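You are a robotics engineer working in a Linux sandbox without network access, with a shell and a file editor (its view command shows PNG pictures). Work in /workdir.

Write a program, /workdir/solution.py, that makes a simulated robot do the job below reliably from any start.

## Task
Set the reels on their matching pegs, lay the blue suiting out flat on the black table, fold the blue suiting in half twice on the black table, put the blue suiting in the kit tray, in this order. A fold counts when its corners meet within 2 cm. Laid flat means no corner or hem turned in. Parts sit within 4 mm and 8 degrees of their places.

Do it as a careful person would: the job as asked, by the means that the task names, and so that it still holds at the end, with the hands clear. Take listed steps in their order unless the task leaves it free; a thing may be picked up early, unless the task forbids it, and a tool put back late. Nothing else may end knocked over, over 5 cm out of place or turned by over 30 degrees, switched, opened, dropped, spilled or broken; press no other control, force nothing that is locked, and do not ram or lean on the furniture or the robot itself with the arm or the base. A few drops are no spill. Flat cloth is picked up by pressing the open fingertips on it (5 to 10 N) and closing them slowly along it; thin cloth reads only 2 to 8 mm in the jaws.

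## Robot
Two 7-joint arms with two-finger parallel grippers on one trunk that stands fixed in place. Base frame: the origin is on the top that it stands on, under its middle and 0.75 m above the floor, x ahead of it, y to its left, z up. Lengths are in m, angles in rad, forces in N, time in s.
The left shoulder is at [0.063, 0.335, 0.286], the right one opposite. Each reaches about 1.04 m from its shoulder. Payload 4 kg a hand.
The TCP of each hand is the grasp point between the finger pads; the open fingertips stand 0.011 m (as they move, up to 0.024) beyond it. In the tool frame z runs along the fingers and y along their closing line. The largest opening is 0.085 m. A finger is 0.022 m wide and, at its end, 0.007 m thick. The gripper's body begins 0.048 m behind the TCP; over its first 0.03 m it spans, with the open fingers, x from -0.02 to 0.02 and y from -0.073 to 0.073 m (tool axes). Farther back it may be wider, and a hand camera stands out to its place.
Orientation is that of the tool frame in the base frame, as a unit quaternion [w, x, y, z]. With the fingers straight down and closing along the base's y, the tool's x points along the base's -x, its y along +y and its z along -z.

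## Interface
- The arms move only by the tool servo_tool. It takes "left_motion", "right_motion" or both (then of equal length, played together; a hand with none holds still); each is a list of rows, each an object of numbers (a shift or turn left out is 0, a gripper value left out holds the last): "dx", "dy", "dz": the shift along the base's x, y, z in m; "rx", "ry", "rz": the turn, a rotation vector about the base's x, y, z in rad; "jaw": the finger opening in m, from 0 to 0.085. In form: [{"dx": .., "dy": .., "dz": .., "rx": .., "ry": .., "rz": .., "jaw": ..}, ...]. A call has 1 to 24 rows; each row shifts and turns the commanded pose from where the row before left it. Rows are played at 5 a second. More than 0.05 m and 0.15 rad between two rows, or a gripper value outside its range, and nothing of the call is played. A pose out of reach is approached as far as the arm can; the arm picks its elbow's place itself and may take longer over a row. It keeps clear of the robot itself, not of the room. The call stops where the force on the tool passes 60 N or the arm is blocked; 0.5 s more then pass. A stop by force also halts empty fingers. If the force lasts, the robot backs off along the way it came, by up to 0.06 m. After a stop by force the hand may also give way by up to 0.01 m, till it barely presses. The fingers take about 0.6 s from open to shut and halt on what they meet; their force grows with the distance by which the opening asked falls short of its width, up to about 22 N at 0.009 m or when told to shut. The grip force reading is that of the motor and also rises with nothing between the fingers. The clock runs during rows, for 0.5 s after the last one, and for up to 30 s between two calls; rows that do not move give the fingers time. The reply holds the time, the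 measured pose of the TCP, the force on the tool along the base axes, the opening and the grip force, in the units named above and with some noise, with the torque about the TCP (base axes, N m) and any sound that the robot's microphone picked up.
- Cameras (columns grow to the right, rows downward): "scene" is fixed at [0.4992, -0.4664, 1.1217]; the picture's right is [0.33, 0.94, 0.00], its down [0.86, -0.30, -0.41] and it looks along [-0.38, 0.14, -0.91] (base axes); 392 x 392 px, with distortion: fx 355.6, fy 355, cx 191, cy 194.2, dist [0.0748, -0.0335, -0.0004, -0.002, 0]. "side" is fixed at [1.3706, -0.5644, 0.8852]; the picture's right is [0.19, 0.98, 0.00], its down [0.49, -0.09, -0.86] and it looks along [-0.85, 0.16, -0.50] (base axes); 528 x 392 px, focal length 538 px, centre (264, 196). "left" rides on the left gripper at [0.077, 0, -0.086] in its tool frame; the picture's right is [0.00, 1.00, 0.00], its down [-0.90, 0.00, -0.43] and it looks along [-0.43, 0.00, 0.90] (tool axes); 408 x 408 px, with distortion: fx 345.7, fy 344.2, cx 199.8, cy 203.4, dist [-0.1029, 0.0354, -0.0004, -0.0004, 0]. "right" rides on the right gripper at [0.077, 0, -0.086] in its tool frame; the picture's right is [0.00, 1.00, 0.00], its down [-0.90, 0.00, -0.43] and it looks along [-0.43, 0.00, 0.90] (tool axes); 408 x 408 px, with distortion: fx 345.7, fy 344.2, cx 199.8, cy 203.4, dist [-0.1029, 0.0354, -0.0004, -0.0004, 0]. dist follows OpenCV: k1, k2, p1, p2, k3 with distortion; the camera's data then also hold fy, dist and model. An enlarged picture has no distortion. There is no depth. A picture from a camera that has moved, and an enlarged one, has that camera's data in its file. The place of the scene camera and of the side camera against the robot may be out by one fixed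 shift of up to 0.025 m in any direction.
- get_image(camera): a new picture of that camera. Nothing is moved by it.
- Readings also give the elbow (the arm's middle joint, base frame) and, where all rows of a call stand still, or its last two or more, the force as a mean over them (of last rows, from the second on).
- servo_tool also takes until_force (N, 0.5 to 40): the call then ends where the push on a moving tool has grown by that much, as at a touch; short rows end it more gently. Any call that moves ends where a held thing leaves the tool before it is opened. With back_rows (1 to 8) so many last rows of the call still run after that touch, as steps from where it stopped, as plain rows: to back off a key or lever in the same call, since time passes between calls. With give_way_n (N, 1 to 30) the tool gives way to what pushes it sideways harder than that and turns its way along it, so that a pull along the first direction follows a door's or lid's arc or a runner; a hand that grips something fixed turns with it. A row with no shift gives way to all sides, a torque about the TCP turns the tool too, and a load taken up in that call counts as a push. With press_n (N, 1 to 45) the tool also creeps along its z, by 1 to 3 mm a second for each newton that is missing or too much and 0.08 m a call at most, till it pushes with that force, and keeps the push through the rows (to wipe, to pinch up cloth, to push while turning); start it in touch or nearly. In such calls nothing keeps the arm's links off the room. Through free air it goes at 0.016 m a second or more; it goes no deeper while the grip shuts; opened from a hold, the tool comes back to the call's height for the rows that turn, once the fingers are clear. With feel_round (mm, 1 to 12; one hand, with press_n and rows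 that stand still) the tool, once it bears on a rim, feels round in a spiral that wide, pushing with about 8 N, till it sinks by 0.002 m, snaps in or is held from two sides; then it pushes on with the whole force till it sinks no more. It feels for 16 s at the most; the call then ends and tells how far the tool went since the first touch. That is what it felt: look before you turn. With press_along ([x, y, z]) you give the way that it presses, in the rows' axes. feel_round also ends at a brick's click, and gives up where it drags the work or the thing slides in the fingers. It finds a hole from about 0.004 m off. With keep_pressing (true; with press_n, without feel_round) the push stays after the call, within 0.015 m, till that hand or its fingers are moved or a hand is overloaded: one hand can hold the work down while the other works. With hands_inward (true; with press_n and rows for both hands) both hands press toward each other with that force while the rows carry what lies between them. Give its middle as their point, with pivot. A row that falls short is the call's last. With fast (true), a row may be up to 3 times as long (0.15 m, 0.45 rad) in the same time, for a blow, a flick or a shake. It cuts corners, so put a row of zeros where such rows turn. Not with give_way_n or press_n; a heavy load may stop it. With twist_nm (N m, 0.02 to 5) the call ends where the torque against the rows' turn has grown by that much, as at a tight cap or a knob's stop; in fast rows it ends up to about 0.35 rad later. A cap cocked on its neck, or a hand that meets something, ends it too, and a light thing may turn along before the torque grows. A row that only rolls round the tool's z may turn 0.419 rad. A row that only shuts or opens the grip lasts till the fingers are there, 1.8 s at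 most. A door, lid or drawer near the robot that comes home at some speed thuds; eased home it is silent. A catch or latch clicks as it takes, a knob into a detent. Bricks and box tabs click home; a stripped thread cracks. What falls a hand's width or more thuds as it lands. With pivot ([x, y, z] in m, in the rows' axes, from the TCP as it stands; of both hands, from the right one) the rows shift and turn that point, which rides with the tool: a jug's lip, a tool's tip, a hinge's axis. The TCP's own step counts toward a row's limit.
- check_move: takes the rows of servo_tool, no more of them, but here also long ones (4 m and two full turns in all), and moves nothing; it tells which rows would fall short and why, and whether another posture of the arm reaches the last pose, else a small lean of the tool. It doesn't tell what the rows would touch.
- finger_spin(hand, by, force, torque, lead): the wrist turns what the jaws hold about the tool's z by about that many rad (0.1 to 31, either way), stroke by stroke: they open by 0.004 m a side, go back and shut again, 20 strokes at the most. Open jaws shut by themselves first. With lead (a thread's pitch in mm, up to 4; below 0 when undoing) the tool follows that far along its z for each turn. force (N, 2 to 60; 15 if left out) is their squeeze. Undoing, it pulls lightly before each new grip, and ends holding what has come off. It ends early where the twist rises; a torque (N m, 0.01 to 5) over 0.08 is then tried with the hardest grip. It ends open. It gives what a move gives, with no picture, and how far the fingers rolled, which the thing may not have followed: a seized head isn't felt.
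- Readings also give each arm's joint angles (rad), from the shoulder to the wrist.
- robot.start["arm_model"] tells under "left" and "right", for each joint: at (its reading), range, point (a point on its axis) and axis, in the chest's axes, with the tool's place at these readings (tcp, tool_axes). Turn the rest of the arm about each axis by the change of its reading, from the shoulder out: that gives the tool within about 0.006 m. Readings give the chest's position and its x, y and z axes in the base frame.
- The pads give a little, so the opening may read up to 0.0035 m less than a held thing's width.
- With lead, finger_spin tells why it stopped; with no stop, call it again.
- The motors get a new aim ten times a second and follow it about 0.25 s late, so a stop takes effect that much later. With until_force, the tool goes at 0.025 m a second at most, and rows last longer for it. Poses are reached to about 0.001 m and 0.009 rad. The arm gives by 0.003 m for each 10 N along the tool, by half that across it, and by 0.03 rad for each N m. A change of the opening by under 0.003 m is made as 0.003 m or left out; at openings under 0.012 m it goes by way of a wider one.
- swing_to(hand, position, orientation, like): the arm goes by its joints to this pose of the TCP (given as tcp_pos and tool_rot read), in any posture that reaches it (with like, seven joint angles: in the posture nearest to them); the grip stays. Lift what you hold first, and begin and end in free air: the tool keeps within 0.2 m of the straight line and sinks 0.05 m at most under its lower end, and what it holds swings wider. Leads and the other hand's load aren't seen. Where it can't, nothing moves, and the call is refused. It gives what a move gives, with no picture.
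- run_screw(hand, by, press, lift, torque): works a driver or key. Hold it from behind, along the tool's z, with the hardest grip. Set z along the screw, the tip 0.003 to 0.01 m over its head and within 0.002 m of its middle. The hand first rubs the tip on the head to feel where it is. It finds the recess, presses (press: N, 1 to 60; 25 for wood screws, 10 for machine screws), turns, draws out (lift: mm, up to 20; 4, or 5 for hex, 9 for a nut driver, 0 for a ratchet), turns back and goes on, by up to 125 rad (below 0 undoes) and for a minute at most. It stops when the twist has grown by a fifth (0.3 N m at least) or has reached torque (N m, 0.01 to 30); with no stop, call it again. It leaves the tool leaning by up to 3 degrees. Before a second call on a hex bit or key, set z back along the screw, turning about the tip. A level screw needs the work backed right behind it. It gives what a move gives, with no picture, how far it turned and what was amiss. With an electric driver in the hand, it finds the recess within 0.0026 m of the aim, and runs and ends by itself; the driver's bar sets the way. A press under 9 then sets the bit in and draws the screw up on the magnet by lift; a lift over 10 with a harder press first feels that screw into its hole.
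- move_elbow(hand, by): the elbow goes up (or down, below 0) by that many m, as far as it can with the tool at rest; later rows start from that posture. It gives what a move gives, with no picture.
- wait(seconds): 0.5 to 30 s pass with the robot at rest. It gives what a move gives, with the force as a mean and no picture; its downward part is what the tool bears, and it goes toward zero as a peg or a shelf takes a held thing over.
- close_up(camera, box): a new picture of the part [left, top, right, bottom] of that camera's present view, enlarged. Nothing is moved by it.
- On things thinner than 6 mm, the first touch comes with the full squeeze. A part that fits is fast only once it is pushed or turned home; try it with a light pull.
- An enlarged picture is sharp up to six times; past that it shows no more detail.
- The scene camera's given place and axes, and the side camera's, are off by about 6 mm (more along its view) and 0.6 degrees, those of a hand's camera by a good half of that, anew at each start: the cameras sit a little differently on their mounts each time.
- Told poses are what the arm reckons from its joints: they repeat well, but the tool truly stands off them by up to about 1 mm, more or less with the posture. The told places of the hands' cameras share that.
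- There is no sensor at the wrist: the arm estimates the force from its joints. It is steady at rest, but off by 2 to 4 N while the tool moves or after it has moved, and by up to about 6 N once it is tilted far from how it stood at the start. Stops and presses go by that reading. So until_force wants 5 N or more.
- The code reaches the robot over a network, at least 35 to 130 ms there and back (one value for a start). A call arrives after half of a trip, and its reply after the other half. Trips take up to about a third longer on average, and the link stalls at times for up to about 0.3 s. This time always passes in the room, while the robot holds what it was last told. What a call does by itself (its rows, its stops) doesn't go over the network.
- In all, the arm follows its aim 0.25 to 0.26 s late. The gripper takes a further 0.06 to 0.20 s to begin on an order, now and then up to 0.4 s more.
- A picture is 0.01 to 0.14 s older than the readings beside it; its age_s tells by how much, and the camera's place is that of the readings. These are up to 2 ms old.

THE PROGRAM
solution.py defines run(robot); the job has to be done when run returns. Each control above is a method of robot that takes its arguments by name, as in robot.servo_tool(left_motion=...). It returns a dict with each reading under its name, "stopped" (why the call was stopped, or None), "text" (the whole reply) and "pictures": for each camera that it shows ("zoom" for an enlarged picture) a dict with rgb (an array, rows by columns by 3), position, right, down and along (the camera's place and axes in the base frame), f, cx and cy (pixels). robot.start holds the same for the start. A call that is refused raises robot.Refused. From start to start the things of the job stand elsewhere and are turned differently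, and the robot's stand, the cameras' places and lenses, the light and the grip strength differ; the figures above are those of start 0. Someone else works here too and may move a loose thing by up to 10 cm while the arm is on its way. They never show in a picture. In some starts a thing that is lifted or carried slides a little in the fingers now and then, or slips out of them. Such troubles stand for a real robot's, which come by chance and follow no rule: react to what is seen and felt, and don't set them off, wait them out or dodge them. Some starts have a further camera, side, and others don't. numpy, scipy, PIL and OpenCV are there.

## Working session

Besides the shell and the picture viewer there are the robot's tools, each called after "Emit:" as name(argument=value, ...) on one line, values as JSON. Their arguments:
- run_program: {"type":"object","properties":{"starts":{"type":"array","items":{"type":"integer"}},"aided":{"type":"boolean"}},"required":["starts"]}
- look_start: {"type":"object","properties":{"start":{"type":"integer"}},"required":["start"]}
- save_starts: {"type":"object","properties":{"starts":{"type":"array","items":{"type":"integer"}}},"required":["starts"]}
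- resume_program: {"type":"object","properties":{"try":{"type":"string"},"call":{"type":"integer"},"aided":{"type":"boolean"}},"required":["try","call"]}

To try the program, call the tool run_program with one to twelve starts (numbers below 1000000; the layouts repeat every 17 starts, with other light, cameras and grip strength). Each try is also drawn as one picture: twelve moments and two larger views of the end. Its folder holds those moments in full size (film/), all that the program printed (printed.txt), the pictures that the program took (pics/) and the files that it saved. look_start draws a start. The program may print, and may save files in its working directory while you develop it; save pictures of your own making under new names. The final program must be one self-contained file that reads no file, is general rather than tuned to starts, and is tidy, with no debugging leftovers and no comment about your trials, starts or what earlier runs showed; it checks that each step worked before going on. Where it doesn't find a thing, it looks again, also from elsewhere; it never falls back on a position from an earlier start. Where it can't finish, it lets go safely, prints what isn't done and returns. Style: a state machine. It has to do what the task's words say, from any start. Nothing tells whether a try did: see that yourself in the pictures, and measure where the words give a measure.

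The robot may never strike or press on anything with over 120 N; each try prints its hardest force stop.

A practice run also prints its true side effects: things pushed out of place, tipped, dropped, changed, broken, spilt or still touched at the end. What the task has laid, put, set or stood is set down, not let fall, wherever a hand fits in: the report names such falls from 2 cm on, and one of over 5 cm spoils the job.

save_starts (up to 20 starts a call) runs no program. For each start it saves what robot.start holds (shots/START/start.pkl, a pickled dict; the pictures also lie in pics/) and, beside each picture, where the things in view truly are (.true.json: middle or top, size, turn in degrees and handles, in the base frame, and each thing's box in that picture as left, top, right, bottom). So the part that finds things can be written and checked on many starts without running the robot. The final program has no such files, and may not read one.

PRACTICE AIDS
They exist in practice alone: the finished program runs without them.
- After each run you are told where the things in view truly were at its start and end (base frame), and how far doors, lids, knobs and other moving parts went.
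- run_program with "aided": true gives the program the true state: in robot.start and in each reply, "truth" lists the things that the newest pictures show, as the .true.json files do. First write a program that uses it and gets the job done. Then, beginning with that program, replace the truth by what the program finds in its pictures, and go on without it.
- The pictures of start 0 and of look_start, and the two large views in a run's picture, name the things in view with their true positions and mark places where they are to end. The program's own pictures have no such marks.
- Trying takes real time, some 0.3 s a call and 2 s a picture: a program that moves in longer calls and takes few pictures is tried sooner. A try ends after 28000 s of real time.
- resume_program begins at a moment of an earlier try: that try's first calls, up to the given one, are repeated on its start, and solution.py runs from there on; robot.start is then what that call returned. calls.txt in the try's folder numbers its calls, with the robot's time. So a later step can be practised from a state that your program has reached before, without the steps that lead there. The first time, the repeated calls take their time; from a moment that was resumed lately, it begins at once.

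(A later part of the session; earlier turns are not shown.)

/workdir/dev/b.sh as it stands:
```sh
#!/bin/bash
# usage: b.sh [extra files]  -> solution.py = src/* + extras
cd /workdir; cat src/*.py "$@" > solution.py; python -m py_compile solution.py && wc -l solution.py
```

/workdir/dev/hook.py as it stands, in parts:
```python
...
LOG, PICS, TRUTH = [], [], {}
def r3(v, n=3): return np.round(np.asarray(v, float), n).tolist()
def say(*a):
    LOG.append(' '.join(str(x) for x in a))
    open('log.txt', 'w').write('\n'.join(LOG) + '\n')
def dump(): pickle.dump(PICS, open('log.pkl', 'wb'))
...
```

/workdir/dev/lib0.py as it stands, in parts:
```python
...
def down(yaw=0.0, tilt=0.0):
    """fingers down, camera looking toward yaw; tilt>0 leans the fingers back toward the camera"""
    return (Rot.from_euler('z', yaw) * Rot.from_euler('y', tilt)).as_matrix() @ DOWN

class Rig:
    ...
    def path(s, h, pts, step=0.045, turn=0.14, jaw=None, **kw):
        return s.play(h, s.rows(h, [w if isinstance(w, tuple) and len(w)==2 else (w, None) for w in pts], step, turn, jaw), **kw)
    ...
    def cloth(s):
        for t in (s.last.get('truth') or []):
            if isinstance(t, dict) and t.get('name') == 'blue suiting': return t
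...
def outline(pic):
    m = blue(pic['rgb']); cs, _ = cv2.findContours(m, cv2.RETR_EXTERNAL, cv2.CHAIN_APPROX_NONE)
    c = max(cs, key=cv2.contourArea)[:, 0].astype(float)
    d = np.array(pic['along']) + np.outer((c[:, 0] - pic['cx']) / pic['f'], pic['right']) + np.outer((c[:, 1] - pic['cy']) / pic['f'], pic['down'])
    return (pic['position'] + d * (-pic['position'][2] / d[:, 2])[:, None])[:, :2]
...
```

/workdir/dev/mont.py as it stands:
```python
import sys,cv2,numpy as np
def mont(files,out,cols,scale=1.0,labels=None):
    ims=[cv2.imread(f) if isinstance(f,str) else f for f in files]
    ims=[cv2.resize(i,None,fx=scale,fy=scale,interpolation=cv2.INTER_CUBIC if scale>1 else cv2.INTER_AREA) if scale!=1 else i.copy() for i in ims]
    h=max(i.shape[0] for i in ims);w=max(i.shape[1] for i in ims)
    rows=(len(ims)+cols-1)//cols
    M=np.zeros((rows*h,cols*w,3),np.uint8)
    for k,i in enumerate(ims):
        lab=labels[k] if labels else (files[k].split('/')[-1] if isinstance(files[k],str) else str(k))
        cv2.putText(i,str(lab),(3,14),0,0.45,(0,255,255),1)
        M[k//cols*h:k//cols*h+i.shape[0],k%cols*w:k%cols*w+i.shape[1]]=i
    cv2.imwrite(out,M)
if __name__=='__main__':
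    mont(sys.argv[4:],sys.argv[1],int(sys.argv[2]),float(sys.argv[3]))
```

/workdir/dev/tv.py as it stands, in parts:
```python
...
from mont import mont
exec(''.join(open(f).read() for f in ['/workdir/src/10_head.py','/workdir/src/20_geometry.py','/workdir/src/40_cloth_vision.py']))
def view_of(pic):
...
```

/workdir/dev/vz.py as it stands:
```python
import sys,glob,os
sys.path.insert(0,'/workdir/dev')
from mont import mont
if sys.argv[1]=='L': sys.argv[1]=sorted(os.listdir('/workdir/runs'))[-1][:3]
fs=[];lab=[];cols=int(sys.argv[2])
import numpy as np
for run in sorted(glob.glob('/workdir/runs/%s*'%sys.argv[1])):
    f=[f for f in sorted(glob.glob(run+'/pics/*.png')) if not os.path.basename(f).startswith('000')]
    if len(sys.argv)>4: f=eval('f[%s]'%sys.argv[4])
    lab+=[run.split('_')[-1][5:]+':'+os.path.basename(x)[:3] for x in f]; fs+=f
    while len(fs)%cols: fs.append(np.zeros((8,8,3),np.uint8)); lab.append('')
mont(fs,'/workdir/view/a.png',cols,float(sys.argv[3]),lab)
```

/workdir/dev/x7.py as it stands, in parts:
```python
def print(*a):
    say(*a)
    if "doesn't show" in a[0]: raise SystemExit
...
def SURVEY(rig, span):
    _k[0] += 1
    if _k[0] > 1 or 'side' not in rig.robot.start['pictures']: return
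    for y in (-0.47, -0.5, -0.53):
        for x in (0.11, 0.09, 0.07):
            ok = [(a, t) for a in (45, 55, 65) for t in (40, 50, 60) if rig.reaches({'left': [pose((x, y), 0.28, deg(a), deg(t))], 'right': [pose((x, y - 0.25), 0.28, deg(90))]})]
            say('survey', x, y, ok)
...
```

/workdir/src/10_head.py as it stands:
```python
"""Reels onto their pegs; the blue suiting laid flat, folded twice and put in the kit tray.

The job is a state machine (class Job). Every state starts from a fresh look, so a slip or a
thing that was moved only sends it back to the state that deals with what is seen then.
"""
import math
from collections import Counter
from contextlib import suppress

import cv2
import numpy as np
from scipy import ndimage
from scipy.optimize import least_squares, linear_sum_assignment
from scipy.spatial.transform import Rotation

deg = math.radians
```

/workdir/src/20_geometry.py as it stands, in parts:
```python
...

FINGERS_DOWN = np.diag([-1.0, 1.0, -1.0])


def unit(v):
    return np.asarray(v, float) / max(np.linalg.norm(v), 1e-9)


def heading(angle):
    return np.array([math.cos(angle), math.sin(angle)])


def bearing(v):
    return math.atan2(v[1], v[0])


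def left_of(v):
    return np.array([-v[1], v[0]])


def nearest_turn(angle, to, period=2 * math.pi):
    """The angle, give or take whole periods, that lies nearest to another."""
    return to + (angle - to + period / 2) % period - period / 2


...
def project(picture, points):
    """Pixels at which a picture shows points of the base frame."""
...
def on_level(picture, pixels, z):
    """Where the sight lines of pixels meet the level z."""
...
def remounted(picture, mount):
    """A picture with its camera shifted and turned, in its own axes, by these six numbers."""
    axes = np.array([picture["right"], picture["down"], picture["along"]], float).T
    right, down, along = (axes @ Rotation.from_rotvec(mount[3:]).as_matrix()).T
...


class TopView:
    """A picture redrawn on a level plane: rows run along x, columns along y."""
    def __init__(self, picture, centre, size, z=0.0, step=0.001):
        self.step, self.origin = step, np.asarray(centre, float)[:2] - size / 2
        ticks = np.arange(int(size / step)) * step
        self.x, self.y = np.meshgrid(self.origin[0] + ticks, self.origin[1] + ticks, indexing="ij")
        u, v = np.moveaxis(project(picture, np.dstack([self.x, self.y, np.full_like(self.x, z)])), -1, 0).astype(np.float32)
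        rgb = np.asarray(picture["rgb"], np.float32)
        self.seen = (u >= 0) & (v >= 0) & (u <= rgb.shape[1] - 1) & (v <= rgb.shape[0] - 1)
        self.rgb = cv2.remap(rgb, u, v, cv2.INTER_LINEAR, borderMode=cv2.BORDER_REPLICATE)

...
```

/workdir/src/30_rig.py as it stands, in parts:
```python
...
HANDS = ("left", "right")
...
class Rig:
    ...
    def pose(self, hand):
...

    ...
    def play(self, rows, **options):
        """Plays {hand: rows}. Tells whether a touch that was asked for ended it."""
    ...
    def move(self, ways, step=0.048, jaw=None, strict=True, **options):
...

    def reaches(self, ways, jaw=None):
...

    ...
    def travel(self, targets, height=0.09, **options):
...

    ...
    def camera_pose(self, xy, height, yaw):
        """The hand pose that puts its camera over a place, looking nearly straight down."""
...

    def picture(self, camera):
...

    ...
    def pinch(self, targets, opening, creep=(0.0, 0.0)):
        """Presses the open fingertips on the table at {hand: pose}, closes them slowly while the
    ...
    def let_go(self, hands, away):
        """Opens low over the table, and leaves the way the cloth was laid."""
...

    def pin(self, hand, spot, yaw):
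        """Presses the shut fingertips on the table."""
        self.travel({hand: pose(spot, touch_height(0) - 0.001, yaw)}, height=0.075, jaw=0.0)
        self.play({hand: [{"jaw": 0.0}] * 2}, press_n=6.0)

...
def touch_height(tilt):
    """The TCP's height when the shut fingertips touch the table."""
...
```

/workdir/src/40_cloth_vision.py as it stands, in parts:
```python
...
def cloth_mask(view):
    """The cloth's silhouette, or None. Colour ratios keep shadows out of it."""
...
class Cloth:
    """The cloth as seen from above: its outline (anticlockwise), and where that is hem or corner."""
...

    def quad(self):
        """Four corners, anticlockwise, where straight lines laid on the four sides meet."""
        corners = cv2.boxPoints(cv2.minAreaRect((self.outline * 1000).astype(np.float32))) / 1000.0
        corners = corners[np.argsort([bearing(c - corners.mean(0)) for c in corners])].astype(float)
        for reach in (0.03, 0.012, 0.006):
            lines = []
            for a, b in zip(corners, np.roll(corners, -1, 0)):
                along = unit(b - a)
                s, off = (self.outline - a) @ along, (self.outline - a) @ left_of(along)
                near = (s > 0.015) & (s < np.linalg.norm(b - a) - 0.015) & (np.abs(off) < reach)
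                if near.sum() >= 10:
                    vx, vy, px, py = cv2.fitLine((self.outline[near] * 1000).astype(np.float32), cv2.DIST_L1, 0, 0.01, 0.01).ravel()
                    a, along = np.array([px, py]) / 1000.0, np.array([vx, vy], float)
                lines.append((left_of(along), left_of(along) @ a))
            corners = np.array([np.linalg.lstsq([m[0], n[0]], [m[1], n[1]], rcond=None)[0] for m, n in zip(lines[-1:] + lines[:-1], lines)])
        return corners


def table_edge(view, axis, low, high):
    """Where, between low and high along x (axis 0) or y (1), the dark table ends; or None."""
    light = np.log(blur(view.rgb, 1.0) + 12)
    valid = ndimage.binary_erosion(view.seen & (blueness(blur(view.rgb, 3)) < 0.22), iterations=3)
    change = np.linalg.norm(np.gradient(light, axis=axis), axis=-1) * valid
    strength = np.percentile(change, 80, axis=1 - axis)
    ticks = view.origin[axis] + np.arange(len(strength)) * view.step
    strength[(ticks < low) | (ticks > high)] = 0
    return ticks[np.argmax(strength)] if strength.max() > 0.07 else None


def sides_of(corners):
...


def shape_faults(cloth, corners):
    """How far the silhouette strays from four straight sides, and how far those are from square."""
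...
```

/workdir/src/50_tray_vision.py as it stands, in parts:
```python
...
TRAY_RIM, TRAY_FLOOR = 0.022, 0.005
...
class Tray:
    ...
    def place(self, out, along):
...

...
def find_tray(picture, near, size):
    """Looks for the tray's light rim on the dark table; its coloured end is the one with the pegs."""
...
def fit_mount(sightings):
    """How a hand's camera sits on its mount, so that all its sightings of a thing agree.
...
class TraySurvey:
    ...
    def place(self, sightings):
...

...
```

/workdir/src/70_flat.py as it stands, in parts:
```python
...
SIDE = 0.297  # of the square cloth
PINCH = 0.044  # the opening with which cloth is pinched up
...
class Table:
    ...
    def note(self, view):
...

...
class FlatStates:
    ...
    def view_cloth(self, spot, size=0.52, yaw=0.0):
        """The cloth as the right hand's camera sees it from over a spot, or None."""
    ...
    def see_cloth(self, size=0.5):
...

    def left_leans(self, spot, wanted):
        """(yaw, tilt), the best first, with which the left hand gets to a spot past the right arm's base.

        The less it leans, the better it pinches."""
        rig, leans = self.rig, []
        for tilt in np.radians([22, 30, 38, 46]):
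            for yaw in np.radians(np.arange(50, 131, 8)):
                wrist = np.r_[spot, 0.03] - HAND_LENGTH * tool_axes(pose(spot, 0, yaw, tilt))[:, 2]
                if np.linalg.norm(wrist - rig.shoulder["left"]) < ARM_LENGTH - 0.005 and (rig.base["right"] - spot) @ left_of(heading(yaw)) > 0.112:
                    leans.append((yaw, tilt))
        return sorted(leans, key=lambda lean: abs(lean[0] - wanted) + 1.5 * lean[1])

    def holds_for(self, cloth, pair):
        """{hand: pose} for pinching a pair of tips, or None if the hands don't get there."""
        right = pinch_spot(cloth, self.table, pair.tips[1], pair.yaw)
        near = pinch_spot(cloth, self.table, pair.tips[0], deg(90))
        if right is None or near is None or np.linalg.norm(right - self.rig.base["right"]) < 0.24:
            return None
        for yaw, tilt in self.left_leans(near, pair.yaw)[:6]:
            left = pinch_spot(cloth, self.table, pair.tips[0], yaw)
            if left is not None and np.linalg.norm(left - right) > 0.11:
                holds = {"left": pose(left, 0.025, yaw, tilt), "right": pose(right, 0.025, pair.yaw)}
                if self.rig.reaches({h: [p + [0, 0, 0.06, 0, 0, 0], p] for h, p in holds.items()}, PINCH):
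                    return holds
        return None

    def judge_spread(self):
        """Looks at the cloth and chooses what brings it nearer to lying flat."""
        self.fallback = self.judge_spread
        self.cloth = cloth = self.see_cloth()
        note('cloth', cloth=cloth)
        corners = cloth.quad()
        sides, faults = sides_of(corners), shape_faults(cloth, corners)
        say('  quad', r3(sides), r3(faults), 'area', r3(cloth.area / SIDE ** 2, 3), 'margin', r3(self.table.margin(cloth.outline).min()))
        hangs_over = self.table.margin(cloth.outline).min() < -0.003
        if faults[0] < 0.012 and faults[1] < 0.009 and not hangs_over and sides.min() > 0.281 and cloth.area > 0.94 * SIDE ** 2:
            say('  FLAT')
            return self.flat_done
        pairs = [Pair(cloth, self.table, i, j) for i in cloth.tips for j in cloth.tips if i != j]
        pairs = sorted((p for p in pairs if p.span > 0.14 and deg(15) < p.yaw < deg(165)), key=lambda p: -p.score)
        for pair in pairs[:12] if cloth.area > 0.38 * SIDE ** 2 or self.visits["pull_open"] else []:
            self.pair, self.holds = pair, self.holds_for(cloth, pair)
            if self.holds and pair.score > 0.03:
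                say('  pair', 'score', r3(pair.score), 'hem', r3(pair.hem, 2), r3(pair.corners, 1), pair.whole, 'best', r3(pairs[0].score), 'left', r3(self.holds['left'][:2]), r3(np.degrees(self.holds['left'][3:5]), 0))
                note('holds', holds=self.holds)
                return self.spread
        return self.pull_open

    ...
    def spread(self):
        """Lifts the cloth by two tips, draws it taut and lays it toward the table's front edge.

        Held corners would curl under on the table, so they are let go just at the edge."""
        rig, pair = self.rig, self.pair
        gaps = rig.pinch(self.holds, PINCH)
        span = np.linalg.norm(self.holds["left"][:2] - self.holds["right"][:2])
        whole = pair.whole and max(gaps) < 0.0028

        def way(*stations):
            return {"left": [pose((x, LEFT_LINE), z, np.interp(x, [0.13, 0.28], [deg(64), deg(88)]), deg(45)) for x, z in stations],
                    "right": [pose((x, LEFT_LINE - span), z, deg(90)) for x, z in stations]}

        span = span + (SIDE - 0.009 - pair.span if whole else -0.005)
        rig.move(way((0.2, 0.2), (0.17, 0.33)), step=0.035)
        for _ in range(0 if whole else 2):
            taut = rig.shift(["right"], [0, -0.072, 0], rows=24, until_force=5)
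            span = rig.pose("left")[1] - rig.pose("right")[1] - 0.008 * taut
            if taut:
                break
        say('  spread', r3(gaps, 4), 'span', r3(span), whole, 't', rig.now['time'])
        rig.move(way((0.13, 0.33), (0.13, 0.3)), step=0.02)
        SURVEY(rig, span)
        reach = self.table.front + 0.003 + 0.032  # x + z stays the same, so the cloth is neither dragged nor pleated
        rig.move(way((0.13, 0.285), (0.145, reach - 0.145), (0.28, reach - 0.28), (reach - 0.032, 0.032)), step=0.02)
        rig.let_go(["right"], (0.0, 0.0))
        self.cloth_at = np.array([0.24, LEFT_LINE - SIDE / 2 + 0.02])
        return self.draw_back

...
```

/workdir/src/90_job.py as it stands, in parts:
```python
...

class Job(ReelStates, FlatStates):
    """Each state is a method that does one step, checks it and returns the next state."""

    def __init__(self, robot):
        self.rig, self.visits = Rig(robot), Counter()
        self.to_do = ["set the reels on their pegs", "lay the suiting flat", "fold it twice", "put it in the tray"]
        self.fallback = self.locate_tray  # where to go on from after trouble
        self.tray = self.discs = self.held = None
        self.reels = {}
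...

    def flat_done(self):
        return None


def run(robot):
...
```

```bash
cd /workdir && python - <<'E'
import json,glob,numpy as np
for s in range(17):
    f=glob.glob(f'shots/{s}/pics/*scene*true.json')
    if not f: print(s,'none'); continue
    T=json.load(open(f[0]))['things']
    tr=[t for t in T if t['name']=='kit tray']
    c=[t for t in tr if 'centre' in t][0]; p=[t for t in tr if 'top' in t][0]
    cl=[t for t in T if 'suiting' in t['name']]
    d=np.array(p['top'][:2])-[0.06,-0.33]
    print(s,c['centre'][:2],c['yaw'],'comp',p['top'][:2],'dist',round(np.linalg.norm(d),3),'az',round(np.degrees(np.arctan2(d[1],d[0]))), 'cloth',cl[0]['centre'][:2] if cl else None, [t['name'] for t in T if t['name'] not in('kit tray','blue suiting','black table') and 'reel' not in t['name']])
E
sed -n 1,200p dev/tc.py | head -40; cat dev/last.sh
```

```text
0 [0.19, -0.056] -4.0 comp [0.188, -0.086] dist 0.276 az 62 cloth [0.043, -0.79] []
1 [0.199, -0.074] 3.0 comp [0.2, -0.105] dist 0.265 az 58 cloth [0.022, -0.807] []
2 [0.221, -0.154] 89.0 comp [0.252, -0.155] dist 0.26 az 42 cloth [0.09, -0.758] []
3 [0.226, -0.1] 172.0 comp [0.23, -0.07] dist 0.311 az 57 cloth [0.095, -0.826] []
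4 [0.22, -0.071] -2.0 comp [0.219, -0.101] dist 0.279 az 55 cloth [0.092, -0.765] []
5 [0.237, -0.074] 9.0 comp [0.242, -0.104] dist 0.29 az 51 cloth [0.078, -0.795] []
6 [0.183, -0.093] 179.0 comp [0.183, -0.063] dist 0.294 az 65 cloth [0.062, -0.809] []
7 [0.19, -0.018] -174.0 comp [0.187, 0.012] dist 0.365 az 70 cloth [0.013, -0.764] []
8 [0.21, -0.091] 165.0 comp [0.218, -0.061] dist 0.312 az 60 cloth [0.03, -0.778] []
9 [0.235, -0.069] -8.0 comp [0.231, -0.099] dist 0.287 az 53 cloth [0.091, -0.721] []
10 [0.232, -0.001] 5.0 comp [0.235, -0.032] dist 0.346 az 60 cloth [0.02, -0.748] []
11 [0.227, -0.012] -4.0 comp [0.225, -0.043] dist 0.331 az 60 cloth [0.1, -0.777] []
12 [0.235, -0.017] -169.0 comp [0.229, 0.013] dist 0.382 az 64 cloth [0.078, -0.797] []
13 [0.204, -0.096] -172.0 comp [0.2, -0.066] dist 0.299 az 62 cloth [0.029, -0.827] []
14 [0.193, -0.047] 8.0 comp [0.197, -0.077] dist 0.288 az 62 cloth [0.05, -0.819] []
15 [0.219, -0.066] 11.0 comp [0.225, -0.096] dist 0.286 az 55 cloth [0.103, -0.827] []
16 [0.234, -0.107] 1.0 comp [0.235, -0.137] dist 0.261 az 48 cloth [0.036, -0.708] []
# usage: tc.py cols scale runprefix [starts] : cloth looks of a run with holds, one row per start
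import sys,glob,pickle,os
sys.path.insert(0,'/workdir/dev')
from mont import mont
exec(''.join(open(f).read() for f in ['/workdir/src/10_head.py','/workdir/src/20_geometry.py']))
def draw(e,centre=None,size=0.5,step=0.002):
    c=e.get('cloth')
    v=TopView(e['pic'],(c['centre'] if c else [0.2,-0.6]) if centre is None else centre,size,0.002,step)
    im=np.ascontiguousarray((255*(np.clip(v.rgb,0,255)/255)**0.7).astype(np.uint8)[...,::-1])
    px=lambda p:tuple(int(round(a)) for a in ((np.array(p[:2])-v.origin)/v.step)[::-1])
    if c:
        for p,h in zip(c['outline'],np.abs(c['hem'])): cv2.circle(im,px(p),0,(0,int(255*h),int(255*(1-h))),-1)
        for i in c['tips']: cv2.putText(im,'%d'%(9.99*c['corner'][i]),px(c['outline'][i]+0.014*unit(c['outline'][i]-c['centre'])+[0.007,-0.007]),0,0.4,(0,255,255),1)
    for t in e['truth'] or []:
        if t.get('name')=='blue suiting':
            for p in t['own_corners']: cv2.drawMarker(im,px(p),(255,0,255),cv2.MARKER_CROSS,7,1)
    for h,p in (e.get('holds') or {}).items():
        d=left_of(heading(p[3]))*0.02; cv2.line(im,px(p[:2]-d),px(p[:2]+d),(0,160,255) if h=='left' else (255,255,255),2)
    return im
if __name__=='__main__':
    cols=int(sys.argv[1]); ims=[];lab=[]
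    pre=sys.argv[3] if sys.argv[3]!='L' else sorted(os.listdir('/workdir/runs'))[-1][:3]
    for r in sorted(glob.glob('/workdir/runs/'+pre+'*'),key=lambda r:int(r.split('start')[-1])):
        s=r.split('start')[-1]
        if len(sys.argv)>4 and s not in sys.argv[4].split(','): continue
        if not os.path.exists(r+'/log.pkl'): continue
        for k,e in enumerate(pickle.load(open(r+'/log.pkl','rb'))):
            if 'cloth' in e: ims.append(draw(e)); lab.append('%s.%d'%(s,k))
        while len(ims)%cols and not os.environ.get('PACK'): ims.append(np.zeros((8,8,3),np.uint8)); lab.append('')
    mont(ims,'/workdir/view/a.png',cols,float(sys.argv[2]),lab)
#!/bin/bash
# usage: last.sh cols scale slice
r=$(ls -d /workdir/runs/* | tail -1); date; echo $r; cat $r/log.txt; python /workdir/dev/vz.py L ${1:-3} ${2:-1} ${3:-:}
```

```bash
cd /workdir && python - <<'E'
import re
def sub(f,a,b):
    s=open(f).read(); assert s.count(a)==1,(f,a,s.count(a)); open(f,'w').write(s.replace(a,b))
sub('src/20_geometry.py',"        self.step, self.origin = step, np.asarray(centre, float)[:2] - size / 2\n","        self.picture, self.step, self.origin = picture, step, np.asarray(centre, float)[:2] - size / 2\n")
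sub('src/30_rig.py',"""        self.travel({hand: pose(spot, touch_height(0) - 0.001, yaw)}, height=0.075, jaw=0.0)
        self.play({hand: [{"jaw": 0.0}] * 2}, press_n=6.0)""","""        self.travel({hand: pose(spot, touch_height(0) + 0.012, yaw)}, height=0.075, jaw=0.0)
        self.play({hand: [{"jaw": 0.0}] * 3}, press_n=6.0)""")
sub('src/70_flat.py',"        SURVEY(rig, span)\n","")
sub('src/70_flat.py',"self.table.front + 0.003 + 0.032","self.table.front + 0.018 + 0.03")
sub('src/70_flat.py',"(reach - 0.032, 0.032)","(reach - 0.03, 0.03)")
sub('src/70_flat.py',"return self.flat_done","return self.fold_square")
sub('src/90_job.py',"class Job(ReelStates, FlatStates):","class Job(ReelStates, FlatStates, FoldStates):")
sub('src/90_job.py',"""
    def flat_done(self):
        return None
""","")
E
cat > src/80_fold.py <<'E'


# ---------------------------------------------------------------- folding, and into the tray

HALF = SIDE / 2
FOLD_LOSS = {"left": 0.010, "right": 0.007, "strip": 0.004}  # the lower layer takes the longer way round, so it is given more


def squared_up(corners, towards):
    """A quad's corners, anticlockwise from the one that is rearmost and rightmost along a direction."""
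    return np.roll(corners, -np.argmin(corners @ (towards + left_of(towards))), axis=0)


class FoldStates:
    """Cloth is folded by pinching it on the fold line, lifting it so the halves hang, and laying it down."""

    def lay(self, holds, way, floor=0.0, drag=0.01, step=0.015):
        """Lays what hangs a half's length from {hand: pose} down along a direction, and lets go."""
        stations = [(0.0, HALF + 0.015), (0.035, HALF - 0.025), (HALF - 0.033 + drag, 0.033)]
        self.rig.move({h: [np.r_[p[:2] + s * way, floor + z, p[3:]] for s, z in stations] for h, p in holds.items()}, step=step)
        truth('laid')
        self.rig.let_go(list(holds), 0.012 * way)

    def fold_square(self):
        """Both hands make the first fold. A second look from the far side tells how the camera sits."""
        rig = self.rig
        other = self.view_cloth(self.cloth_at, 0.46, deg(175))
        if other is None or np.linalg.norm(other.centre - self.cloth.centre) > 0.025:
            return self.judge_spread
        sightings = [[(c.view.picture, np.r_[corner, 0.0]) for corner in squared_up(c.quad(), heading(0))] for c in (self.cloth, other)]
        mount = fit_mount(list(zip(*sightings)))
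        rig.mount["right"] = rig.mount["right"] + mount
        rear_right, front_right, front_left, rear_left = Q = np.mean([[on_level(remounted(p, mount), project(p, c), 0.0) for p, c in s] for s in sightings], axis=0)
        truth('flat', Q)
        middles = {"left": (rear_left + front_left) / 2, "right": (rear_right + front_right) / 2}
        yaw = bearing(middles["left"] - middles["right"])
        spots = {h: middles[h] + 0.025 * inward * heading(yaw) + FOLD_LOSS[h] * left_of(heading(yaw)) for h, inward in zip(HANDS, (-1, 1))}
        span = np.linalg.norm(spots["left"] - spots["right"]) - 0.003
        for tilt in np.radians([24, 31, 38, 45]):
            holds = {"left": pose(spots["left"], 0.025, yaw, tilt), "right": pose(spots["right"], 0.025, yaw)}
            hang = {"left": pose((0.19, -0.47), 0.195, deg(90), tilt), "right": pose((0.19, -0.47 - span), 0.195, deg(90))}
            if rig.reaches({h: [holds[h], hang[h], hang[h] + [0.14, 0, -0.16, 0, 0, 0]] for h in HANDS}, PINCH):
                break
        else:
            return None
        say('fold1', r3(math.degrees(yaw), 1), r3(math.degrees(tilt), 0), rig.pinch(holds, PINCH), rig.now['time'])
        truth('pinched')
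        rig.move({h: [holds[h] + [0, 0, 0.06, 0, 0, 0], hang[h]] for h in HANDS}, step=0.02)
        truth('hang')
        self.lay(hang, heading(0))
        self.cloth_at = np.array([0.265, -0.47 - span / 2])
        return self.judge_strip

    def judge_strip(self):
        self.cloth = cloth = self.see_cloth(0.4)
        note('cloth', cloth=cloth)
        corners = squared_up(cloth.quad(), heading(0))
        truth('strip', corners)
        say('  strip', r3(sides_of(corners)), r3(shape_faults(cloth, corners)), r3(cloth.area / SIDE ** 2))
        return self.fold_strip

    def fold_strip(self):
        rig = self.rig
        corners = squared_up(self.cloth.quad(), heading(0))
        way = unit(corners[2] + corners[3] - corners[0] - corners[1])
        hold = pose(corners.mean(0) - FOLD_LOSS["strip"] * way, 0.025, bearing(way) - math.pi / 2)
        say('fold2', rig.pinch({"right": hold}, 0.05), rig.now['time'])
        truth('pinched')
        hang = pose((0.26, -0.65), 0.195, 0.0)
        rig.move({"right": [hold + [0, 0, 0.06, 0, 0, 0], hang]}, step=0.02)
        truth('hang')
        self.lay({"right": hang}, heading(deg(90)))
        self.cloth_at = hang[:2] + [0, HALF / 2]
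        return self.judge_packet

    def judge_packet(self):
        self.cloth = cloth = self.see_cloth(0.3)
        note('cloth', cloth=cloth)
        corners = squared_up(cloth.quad(), heading(0))
        truth('packet', corners)
        say('  packet', r3(sides_of(corners)), r3(shape_faults(cloth, corners)), r3(cloth.area / SIDE ** 2))
        return self.stow_packet

    def stow_packet(self):
        """Takes the packet by its folded edge, which holds all layers, and lays it in the tray."""
        rig = self.rig
        corners = squared_up(self.cloth.quad(), heading(0))
        out = -left_of(unit(corners[3] - corners[2]))
        rig.travel({"left": pose((0.38, 0.25), 0.2, deg(120))}, height=0.2, strict=False)
        rig.travel({"right": rig.camera_pose([0.22, -0.07], 0.45, deg(110))}, height=0.2, strict=False)
        self.tray = find_tray(rig.picture("right"), [0.22, -0.07], 0.6)
        bed = self.tray.place(-0.03, 0.0)
        hold = pose((corners[2] + corners[3]) / 2 - 0.009 * out, 0.025, bearing(out) + math.pi / 2)
        for way in sorted((self.tray.out, -self.tray.out, self.tray.along, -self.tray.along), key=lambda w: -w[0]):
            hang = pose(bed + 0.01 * unit(bed - rig.base["right"]) - (HALF / 2 + 0.005) * way, 0.225, nearest_turn(bearing(way) + math.pi / 2, deg(200)))
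            if rig.reaches({"right": [hang, hang + [*(0.14 * way), -0.185, 0, 0, 0]]}):
                break
        say('stow', r3(bed), r3(way), rig.pinch({"right": hold}, 0.042, -0.021 * out), rig.now['time'])
        truth('pinched')
        rig.move({"right": [hold + [*(-0.04 * out), 0.06, 0, 0, 0], hold + [*(-0.1 * out), 0.2, 0, 0, 0]]}, step=0.025)
        truth('hang')
        rig.travel({"right": hang}, height=0.225, step=0.025)
        truth('carried')
        self.lay({"right": hang}, way, TRAY_FLOOR)
        rig.travel({"right": rig.camera_pose(bed, 0.4, deg(110))}, height=0.2, strict=False)
        rig.picture("right")
        truth('tray')
        return None
E
cat >> dev/hook.py <<'E'
def truth(tag, quad=None):
    t = TRUTH.get('blue suiting')
    if not t: return
    C = np.array(t['own_corners']) * 1000
    d = np.linalg.norm(C[:, None] - C[None], axis=-1)
    extra = ''
    if tag == 'flat':
        m = C[:, :2].mean(0); truth.order = [int(np.argmin(np.linalg.norm(C[:, :2] - q * 1000, axis=1))) for q in quad]
        extra = 'seen-true %s' % np.round(quad * 1000 - C[truth.order, :2]).astype(int).tolist()
    C = C[getattr(truth, 'order', [0, 1, 2, 3])]
    if tag in ('strip', 'laid', 'hang'): extra = 'R %s L %s' % ((C[1] - C[0]).round().astype(int).tolist(), (C[2] - C[3]).round().astype(int).tolist())
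    if d.max() < 90: extra = 'rel %s max %d' % ((C - C.mean(0)).round().astype(int).tolist(), d.max())
    say('   T', tag, C.round().astype(int).tolist(), 'open', t.get('lies_open'), 'top', t.get('top_z'), extra)
E
cat > dev/x8.py <<'E'
def print(*a):
    say(*a)
    if "doesn't show" in a[0] or a[0].startswith(('fold_', 'stow')): raise SystemExit
def run(robot):
    global LOOKOUTS
    LOOKOUTS = LOOKOUTS[:2]
    job = Job(robot); job.fallback = job.judge_spread
    if robot.start['time'] > 20: job.cloth_at = np.array([0.21, -0.61])
    sp = Job.spread
    def spread(self):
        if self.visits['spread'] > 5: return None
        return sp(self)
    Job.spread = spread
    try: job.run()
    except SystemExit: pass
    finally:
        say(dict(job.visits), job.rig.now['time'])
        dump()
E
dev/b.sh dev/hook.py dev/x8.py; for s in 033_start8 033_start10 033_start15 031_start2 031_start5 031_start6 031_start7; do echo $s $(tail -1 runs/$s/calls.txt | cut -c1-80) $(ls runs/$s/film | head -3); done
```

```text
1242 solution.py
033_start8 159 191.1 s close_up 00_0s.png 01_14s.png 02_33s.png
033_start10 135 139.9 s close_up 00_0s.png 01_14s.png 02_28s.png
033_start15 134 135.9 s close_up 00_0s.png 01_15s.png 02_31s.png
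031_start2 32 75.6 s close_up 00_0s.png 01_5s.png 02_12s.png
031_start5 51 120.7 s close_up 00_0s.png 01_13s.png 02_20s.png
031_start6 51 122.6 s close_up 00_0s.png 01_13s.png 02_26s.png
031_start7 34 81.6 s close_up 00_0s.png 01_5s.png 02_14s.png
```

Emit:
resume_program(try="031_start2", call=32, aided=true)

```text
start 2: the program ran to its end; ended at 99 s after 16 calls; force stops 0; side effects: suiting blue is still touched; picture: runs/034_start2/film.png
truly, at the start (base frame, m): kit tray middle [0.221, -0.154, 0.02], turned 89.0 degrees; cream thread reel middle [0.292, -0.105, 0.031], turned 89.0 degrees; teal thread reel middle [0.283, -0.21, 0.031], turned 89.0 degrees; orange thread reel middle [0.201, -0.196, 0.031], turned 89.0 degrees; purple thread reel middle [0.21, -0.098, 0.031], turned 89.0 degrees; blue suiting middle [0.09, -0.758, 0.013], its own corners [[0.03, -0.821, 0.004], [0.01, -0.695, 0.014], [0.05, -0.722, 0.02], [0.215, -0.829, 0.0]], 32% lying open; black table top [-0.057, -0.129, 0.0], turned 90.0 degrees; kit tray top [0.252, -0.155, 0.005], turned 89.0 degrees
truly, at the end (base frame, m): kit tray middle [0.221, -0.154, 0.02], turned 89.0 degrees; cream thread reel middle [0.292, -0.105, 0.031], turned 89.0 degrees; teal thread reel middle [0.283, -0.21, 0.031], turned 89.0 degrees; orange thread reel middle [0.201, -0.196, 0.031], turned 89.0 degrees; purple thread reel middle [0.21, -0.098, 0.031], turned 89.0 degrees; blue suiting middle [0.197, -0.598, 0.019], its own corners [[0.122, -0.756, 0.007], [0.316, -0.737, 0.0], [0.292, -0.447, 0.0], [0.078, -0.468, 0.0]], 70% lying open; black table top [-0.057, -0.129, 0.0], turned 90.0 degrees; kit tray top [0.252, -0.155, 0.005], turned 89.0 degrees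; small card sheet middle [-0.107, -0.345, 0.0], its own corners [[0.025, -0.47, 0.0], [-0.034, -0.179, 0.0], [-0.24, -0.221, 0.001], [-0.18, -0.512, 0.0]], 100% lying open; frayed cloth sliver middle [-0.109, -0.218, 0.007], its own corners [[-0.097, -0.231, 0.001], [-0.116, -0.2, 0.011], [-0.118, -0.205, 0.011], [-0.106, -0.229, 0.004]], 100% lying open; narrow cloth offcut middle [-0.065, -0.171, 0.001], its own corners [[0.006, -0.225, 0.001], [-0.049, -0.122, 0.002], [-0.132, -0.151, 0.0], [-0.134, -0.205, 0.012]], 100% lying open
```

```bash
cd /workdir && r=$(ls -d runs/* | tail -1) && cat $r/log.txt
```

```text
look 1 open 0.98 top 0.008 [[70, -754, 7], [360, -721, 1], [331, -437, 0], [37, -464, 0]]
  quad [0.292, 0.289, 0.296, 0.291] [0.009, 0.007, 0.009] area 0.972 margin 0.016
  FLAT
   T flat [[70, -754, 7], [360, -721, 1], [331, -437, 0], [37, -464, 0]] open 0.98 top 0.008 seen-true [[-3, 5], [-3, -2], [-5, 2], [-5, 4]]
fold1 96.5 45.0 [0.0016, 0.002] 98.2
   T pinched [[94, -757, 7], [337, -733, 1], [316, -438, 0], [56, -466, 0]] open 0.87 top 0.026 
fold_square: the left hand fell short of its pose
{'judge_spread': 1, 'fold_square': 1} 99.4
```

```bash
cd /workdir && tail -17 runs/034_start2/calls.txt | cut -c1-300; python dev/tc.py 3 1.5 034
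```

```text
32 75.6 s close_up
33 77.4 s servo_tool
34 78.9 s servo_tool
35 79.0 s get_image
36 79.0 s close_up
37 84.7 s servo_tool
38 85.6 s servo_tool
39 85.7 s close_up
40 86.0 s check_move
41 86.1 s check_move
42 86.1 s check_move
43 86.2 s check_move
44 93.4 s servo_tool
45 94.5 s servo_tool
46 97.3 s servo_tool
47 98.2 s servo_tool
48 99.4 s servo_tool
```

View /workdir/runs/034_start2/film.png

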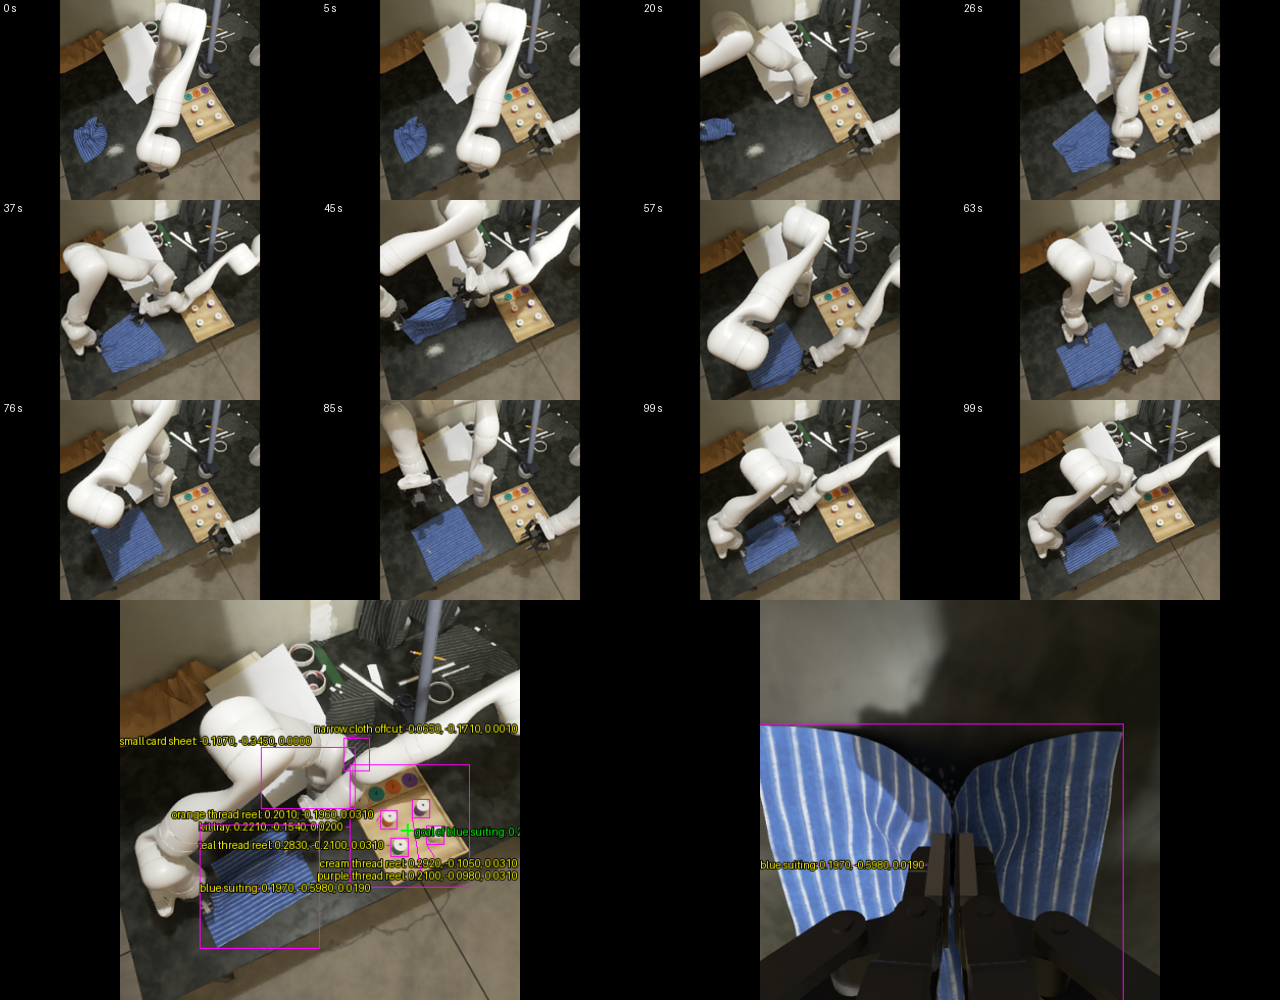

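```bash
cd /workdir && cat > dev/t2.py <<'E'
import pickle,glob,sys
exec(''.join(open(f).read() for f in sorted(glob.glob('/workdir/src/[124]0*.py'))))
sys.path.insert(0,'dev')
from mont import mont
ims=[]
for r,k in [('034_start2',1),('034_start2',2),('033_start8',-1),('033_start10',-1),('033_start15',-1),('031_start5',-1),('031_start6',-1),('031_start7',-1)]:
    e=pickle.load(open(f'runs/{r}/log.pkl','rb'))[k]
    T=np.array([t for t in e['truth'] if t['name']=='blue suiting'][0]['own_corners'])
    v=TopView(e['pic'],T.mean(0),0.4); c=Cloth(v,cloth_mask(v))
    out=[]
    for Q in (c.quad(),c.sharp_corners()):
        d=np.array([q-T[np.argmin(np.linalg.norm(T[:,:2]-q,axis=1)),:2] for q in Q])*1000
        out.append((d.mean(0).round(1).tolist(),(d-d.mean(0)).round().astype(int).tolist(),(sides_of(Q)*1000).round().astype(int).tolist()))
    print(r,*out,sep='\n   ')
    im=np.ascontiguousarray((255*(np.clip(v.rgb,0,255)/255)**0.7).astype(np.uint8)[...,::-1])
    px=lambda p:tuple(int(round(a)) for a in ((np.array(p[:2])-v.origin)/v.step)[::-1])
    for p in c.outline: cv2.circle(im,px(p),0,(0,255,0),-1)
    for p in T: cv2.drawMarker(im,px(p),(255,0,255),cv2.MARKER_CROSS,7,1)
    for p in Q: cv2.drawMarker(im,px(p),(0,255,255),cv2.MARKER_TILTED_CROSS,7,1)
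    ims.append(im)
mont(ims,'view/a.png',4,1.1,['']*len(ims))
E
python - <<'E'
s=open('/workdir/src/40_cloth_vision.py').read()
a=s.index("    def quad(self):"); b=s.index("def table_edge")
s=s[:a]+'''    def edge_line(self, a, b, first, last, reach):
        """(normal, offset) of the outline where it runs within reach of a-b, from first to last along it."""
        along = unit(b - a)
        s, off = (self.outline - a) @ along, (self.outline - a) @ left_of(along)
        near = (s > first) & (s < last) & (np.abs(off) < reach)
        if near.sum() >= 10:
            vx, vy, px, py = cv2.fitLine((self.outline[near] * 1000).astype(np.float32), cv2.DIST_L1, 0, 0.01, 0.01).ravel()
            a, along = np.array([px, py]) / 1000.0, np.array([vx, vy], float)
        return left_of(along), left_of(along) @ a

    def quad(self):
        """Four corners, anticlockwise, where straight lines laid on the four sides meet."""
        corners = cv2.boxPoints(cv2.minAreaRect((self.outline * 1000).astype(np.float32))) / 1000.0
        corners = corners[np.argsort([bearing(c - corners.mean(0)) for c in corners])].astype(float)
        for reach in (0.03, 0.012, 0.006):
            lines = [self.edge_line(a, b, 0.015, np.linalg.norm(b - a) - 0.015, reach) for a, b in zip(corners, np.roll(corners, -1, 0))]
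            corners = np.array([crossing(m, n) for m, n in zip(lines[-1:] + lines[:-1], lines)])
        return corners

    def sharp_corners(self):
        """The quad's corners, placed by the hems right beside them."""
        quad = self.quad()
        return np.array([crossing(*(self.edge_line(c, quad[(k + side) % 4], 0.008, 0.045, 0.014) for side in (-1, 1))) for k, c in enumerate(quad)])


def crossing(line, other):
    return np.linalg.lstsq([line[0], other[0]], [line[1], other[1]], rcond=None)[0]


'''+s[b:]
open('/workdir/src/40_cloth_vision.py','w').write(s)
E
python dev/t2.py
```

```text
034_start2
   ([-7.2, 2.4], [[0, 2], [1, -4], [0, 0], [0, 2]], [292, 289, 295, 292])
   ([-2.4, -1.4], [[1, -1], [-3, 1], [0, -1], [2, 1]], [288, 284, 293, 294])
034_start2
   ([-0.9, 2.3], [[2, 3], [1, -5], [-1, 0], [-1, 2]], [290, 291, 295, 291])
   ([3.0, -1.1], [[1, 0], [-2, -1], [-1, -1], [1, 2]], [289, 286, 293, 294])
033_start8
   ([-2.5, -1.8], [[-5, -3], [3, -4], [2, 3], [-1, 4]], [299, 294, 295, 299])
   ([0.8, -3.4], [[-1, -2], [0, -2], [2, 2], [-1, 2]], [292, 291, 295, 296])
033_start10
   ([-1.6, 2.8], [[0, 0], [-4, -1], [0, -2], [4, 3]], [292, 284, 287, 293])
   ([-0.4, 2.2], [[1, 1], [-4, 0], [0, -3], [3, 2]], [290, 282, 288, 292])
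033_start15
   ([-2.1, 0.9], [[-4, -4], [5, -2], [1, 4], [-2, 3]], [297, 292, 297, 299])
   ([-2.6, 1.0], [[2, -4], [3, -2], [3, 3], [-7, 3]], [289, 291, 303, 300])
031_start5
   ([-1.1, -0.4], [[-2, -7], [4, 0], [2, 5], [-3, 2]], [301, 293, 297, 299])
   ([1.3, -0.4], [[-1, -6], [3, -3], [2, 5], [-3, 3]], [298, 295, 296, 299])
031_start6
   ([-2.8, 0.1], [[-1, -4], [-3, 0], [1, 0], [3, 3]], [295, 286, 292, 294])
   ([0.8, -0.7], [[2, -1], [-2, -1], [-1, 1], [1, 1]], [293, 289, 292, 289])
031_start7
   ([-3.2, -6.0], [[-4, 1], [3, -10], [4, 4], [-4, 5]], [298, 291, 295, 296])
   ([-0.9, -8.0], [[-2, -3], [-1, -5], [4, 2], [-1, 5]], [293, 284, 291, 300])
```

View /workdir/view/a.png

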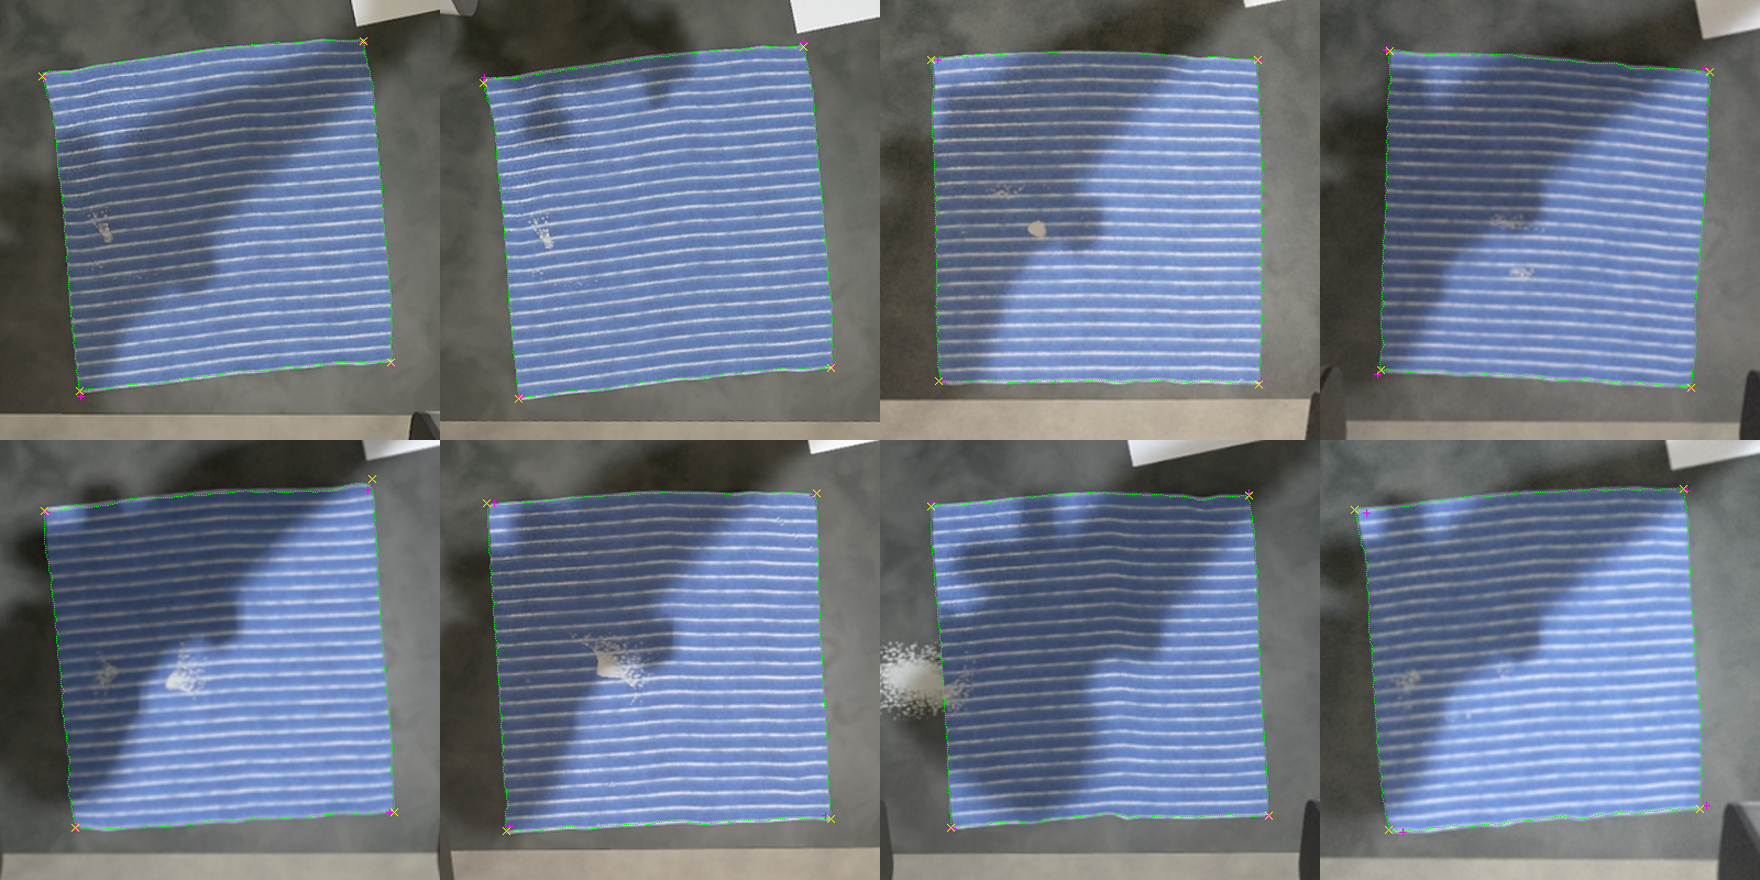

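```bash
cd /workdir && python - <<'E'
def sub(f,a,b):
    s=open(f).read(); assert s.count(a)==1,(f,a,s.count(a)); open(f,'w').write(s.replace(a,b))
f='src/80_fold.py'
sub(f,"squared_up(c.quad(), heading(0))] for c in","squared_up(c.sharp_corners(), heading(0))] for c in")
sub(f,'''        for tilt in np.radians([24, 31, 38, 45]):
            holds = {"left": pose(spots["left"], 0.025, yaw, tilt), "right": pose(spots["right"], 0.025, yaw)}
            hang = {"left": pose((0.19, -0.47), 0.195, deg(90), tilt), "right": pose((0.19, -0.47 - span), 0.195, deg(90))}
            if rig.reaches({h: [holds[h], hang[h], hang[h] + [0.14, 0, -0.16, 0, 0, 0]] for h in HANDS}, PINCH):
                break
''','''        for skew, tilt in np.radians([(skew, tilt) for skew in (0, -6, -12) for tilt in (24, 31, 38)]):
            holds = {"left": pose(spots["left"], 0.025, yaw + skew, tilt), "right": pose(spots["right"], 0.025, yaw)}
            hang = {"left": pose((0.195, -0.46), 0.195, deg(90) + skew, tilt), "right": pose((0.195, -0.46 - span), 0.195, deg(90))}
            ways = {h: [holds[h] + UP, holds[h], holds[h] + UP, hang[h], hang[h] + [0.13, 0, -0.16, 0, 0, 0]] for h in HANDS}
            if self.base_clearance(spots["left"], yaw + skew) > 0.118 and rig.reaches(ways, PINCH):
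                break
''')
sub(f,"say('fold1', r3(math.degrees(yaw), 1),","say('fold1', r3(math.degrees(yaw), 1), r3(math.degrees(skew), 0),")
sub(f,"holds[h] + [0, 0, 0.06, 0, 0, 0], hang[h]] for h in HANDS}, step=0.02)","holds[h] + UP, hang[h]] for h in HANDS}, step=0.02)")
sub(f,"[hold + [0, 0, 0.06, 0, 0, 0], hang]","[hold + UP, hang]")
sub(f,"self.cloth_at = np.array([0.265, -0.47 - span / 2])","self.cloth_at = np.array([0.27, -0.46 - span / 2])")
f='src/70_flat.py'
sub(f,"(rig.base[\"right\"] - spot) @ left_of(heading(yaw)) > 0.112","self.base_clearance(spot, yaw) > 0.112")
sub(f,"    def left_leans(self, spot, wanted):",'''    def base_clearance(self, spot, yaw):
        """How far from the right arm's base a hand passes that leans from a spot toward yaw."""
        return (self.rig.base["right"] - spot) @ left_of(heading(yaw))

    def left_leans(self, spot, wanted):''')
sub(f,"[p + [0, 0, 0.06, 0, 0, 0], p]","[p + UP, p]")
sub('src/20_geometry.py',"FINGERS_DOWN = np.diag([-1.0, 1.0, -1.0])\n","FINGERS_DOWN = np.diag([-1.0, 1.0, -1.0])\nUP = np.array([0, 0, 0.06, 0, 0, 0])  # added to a pose, takes the fingers clear of the work\n")
E
dev/b.sh dev/hook.py dev/x8.py
```

```text
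1259 solution.py
```

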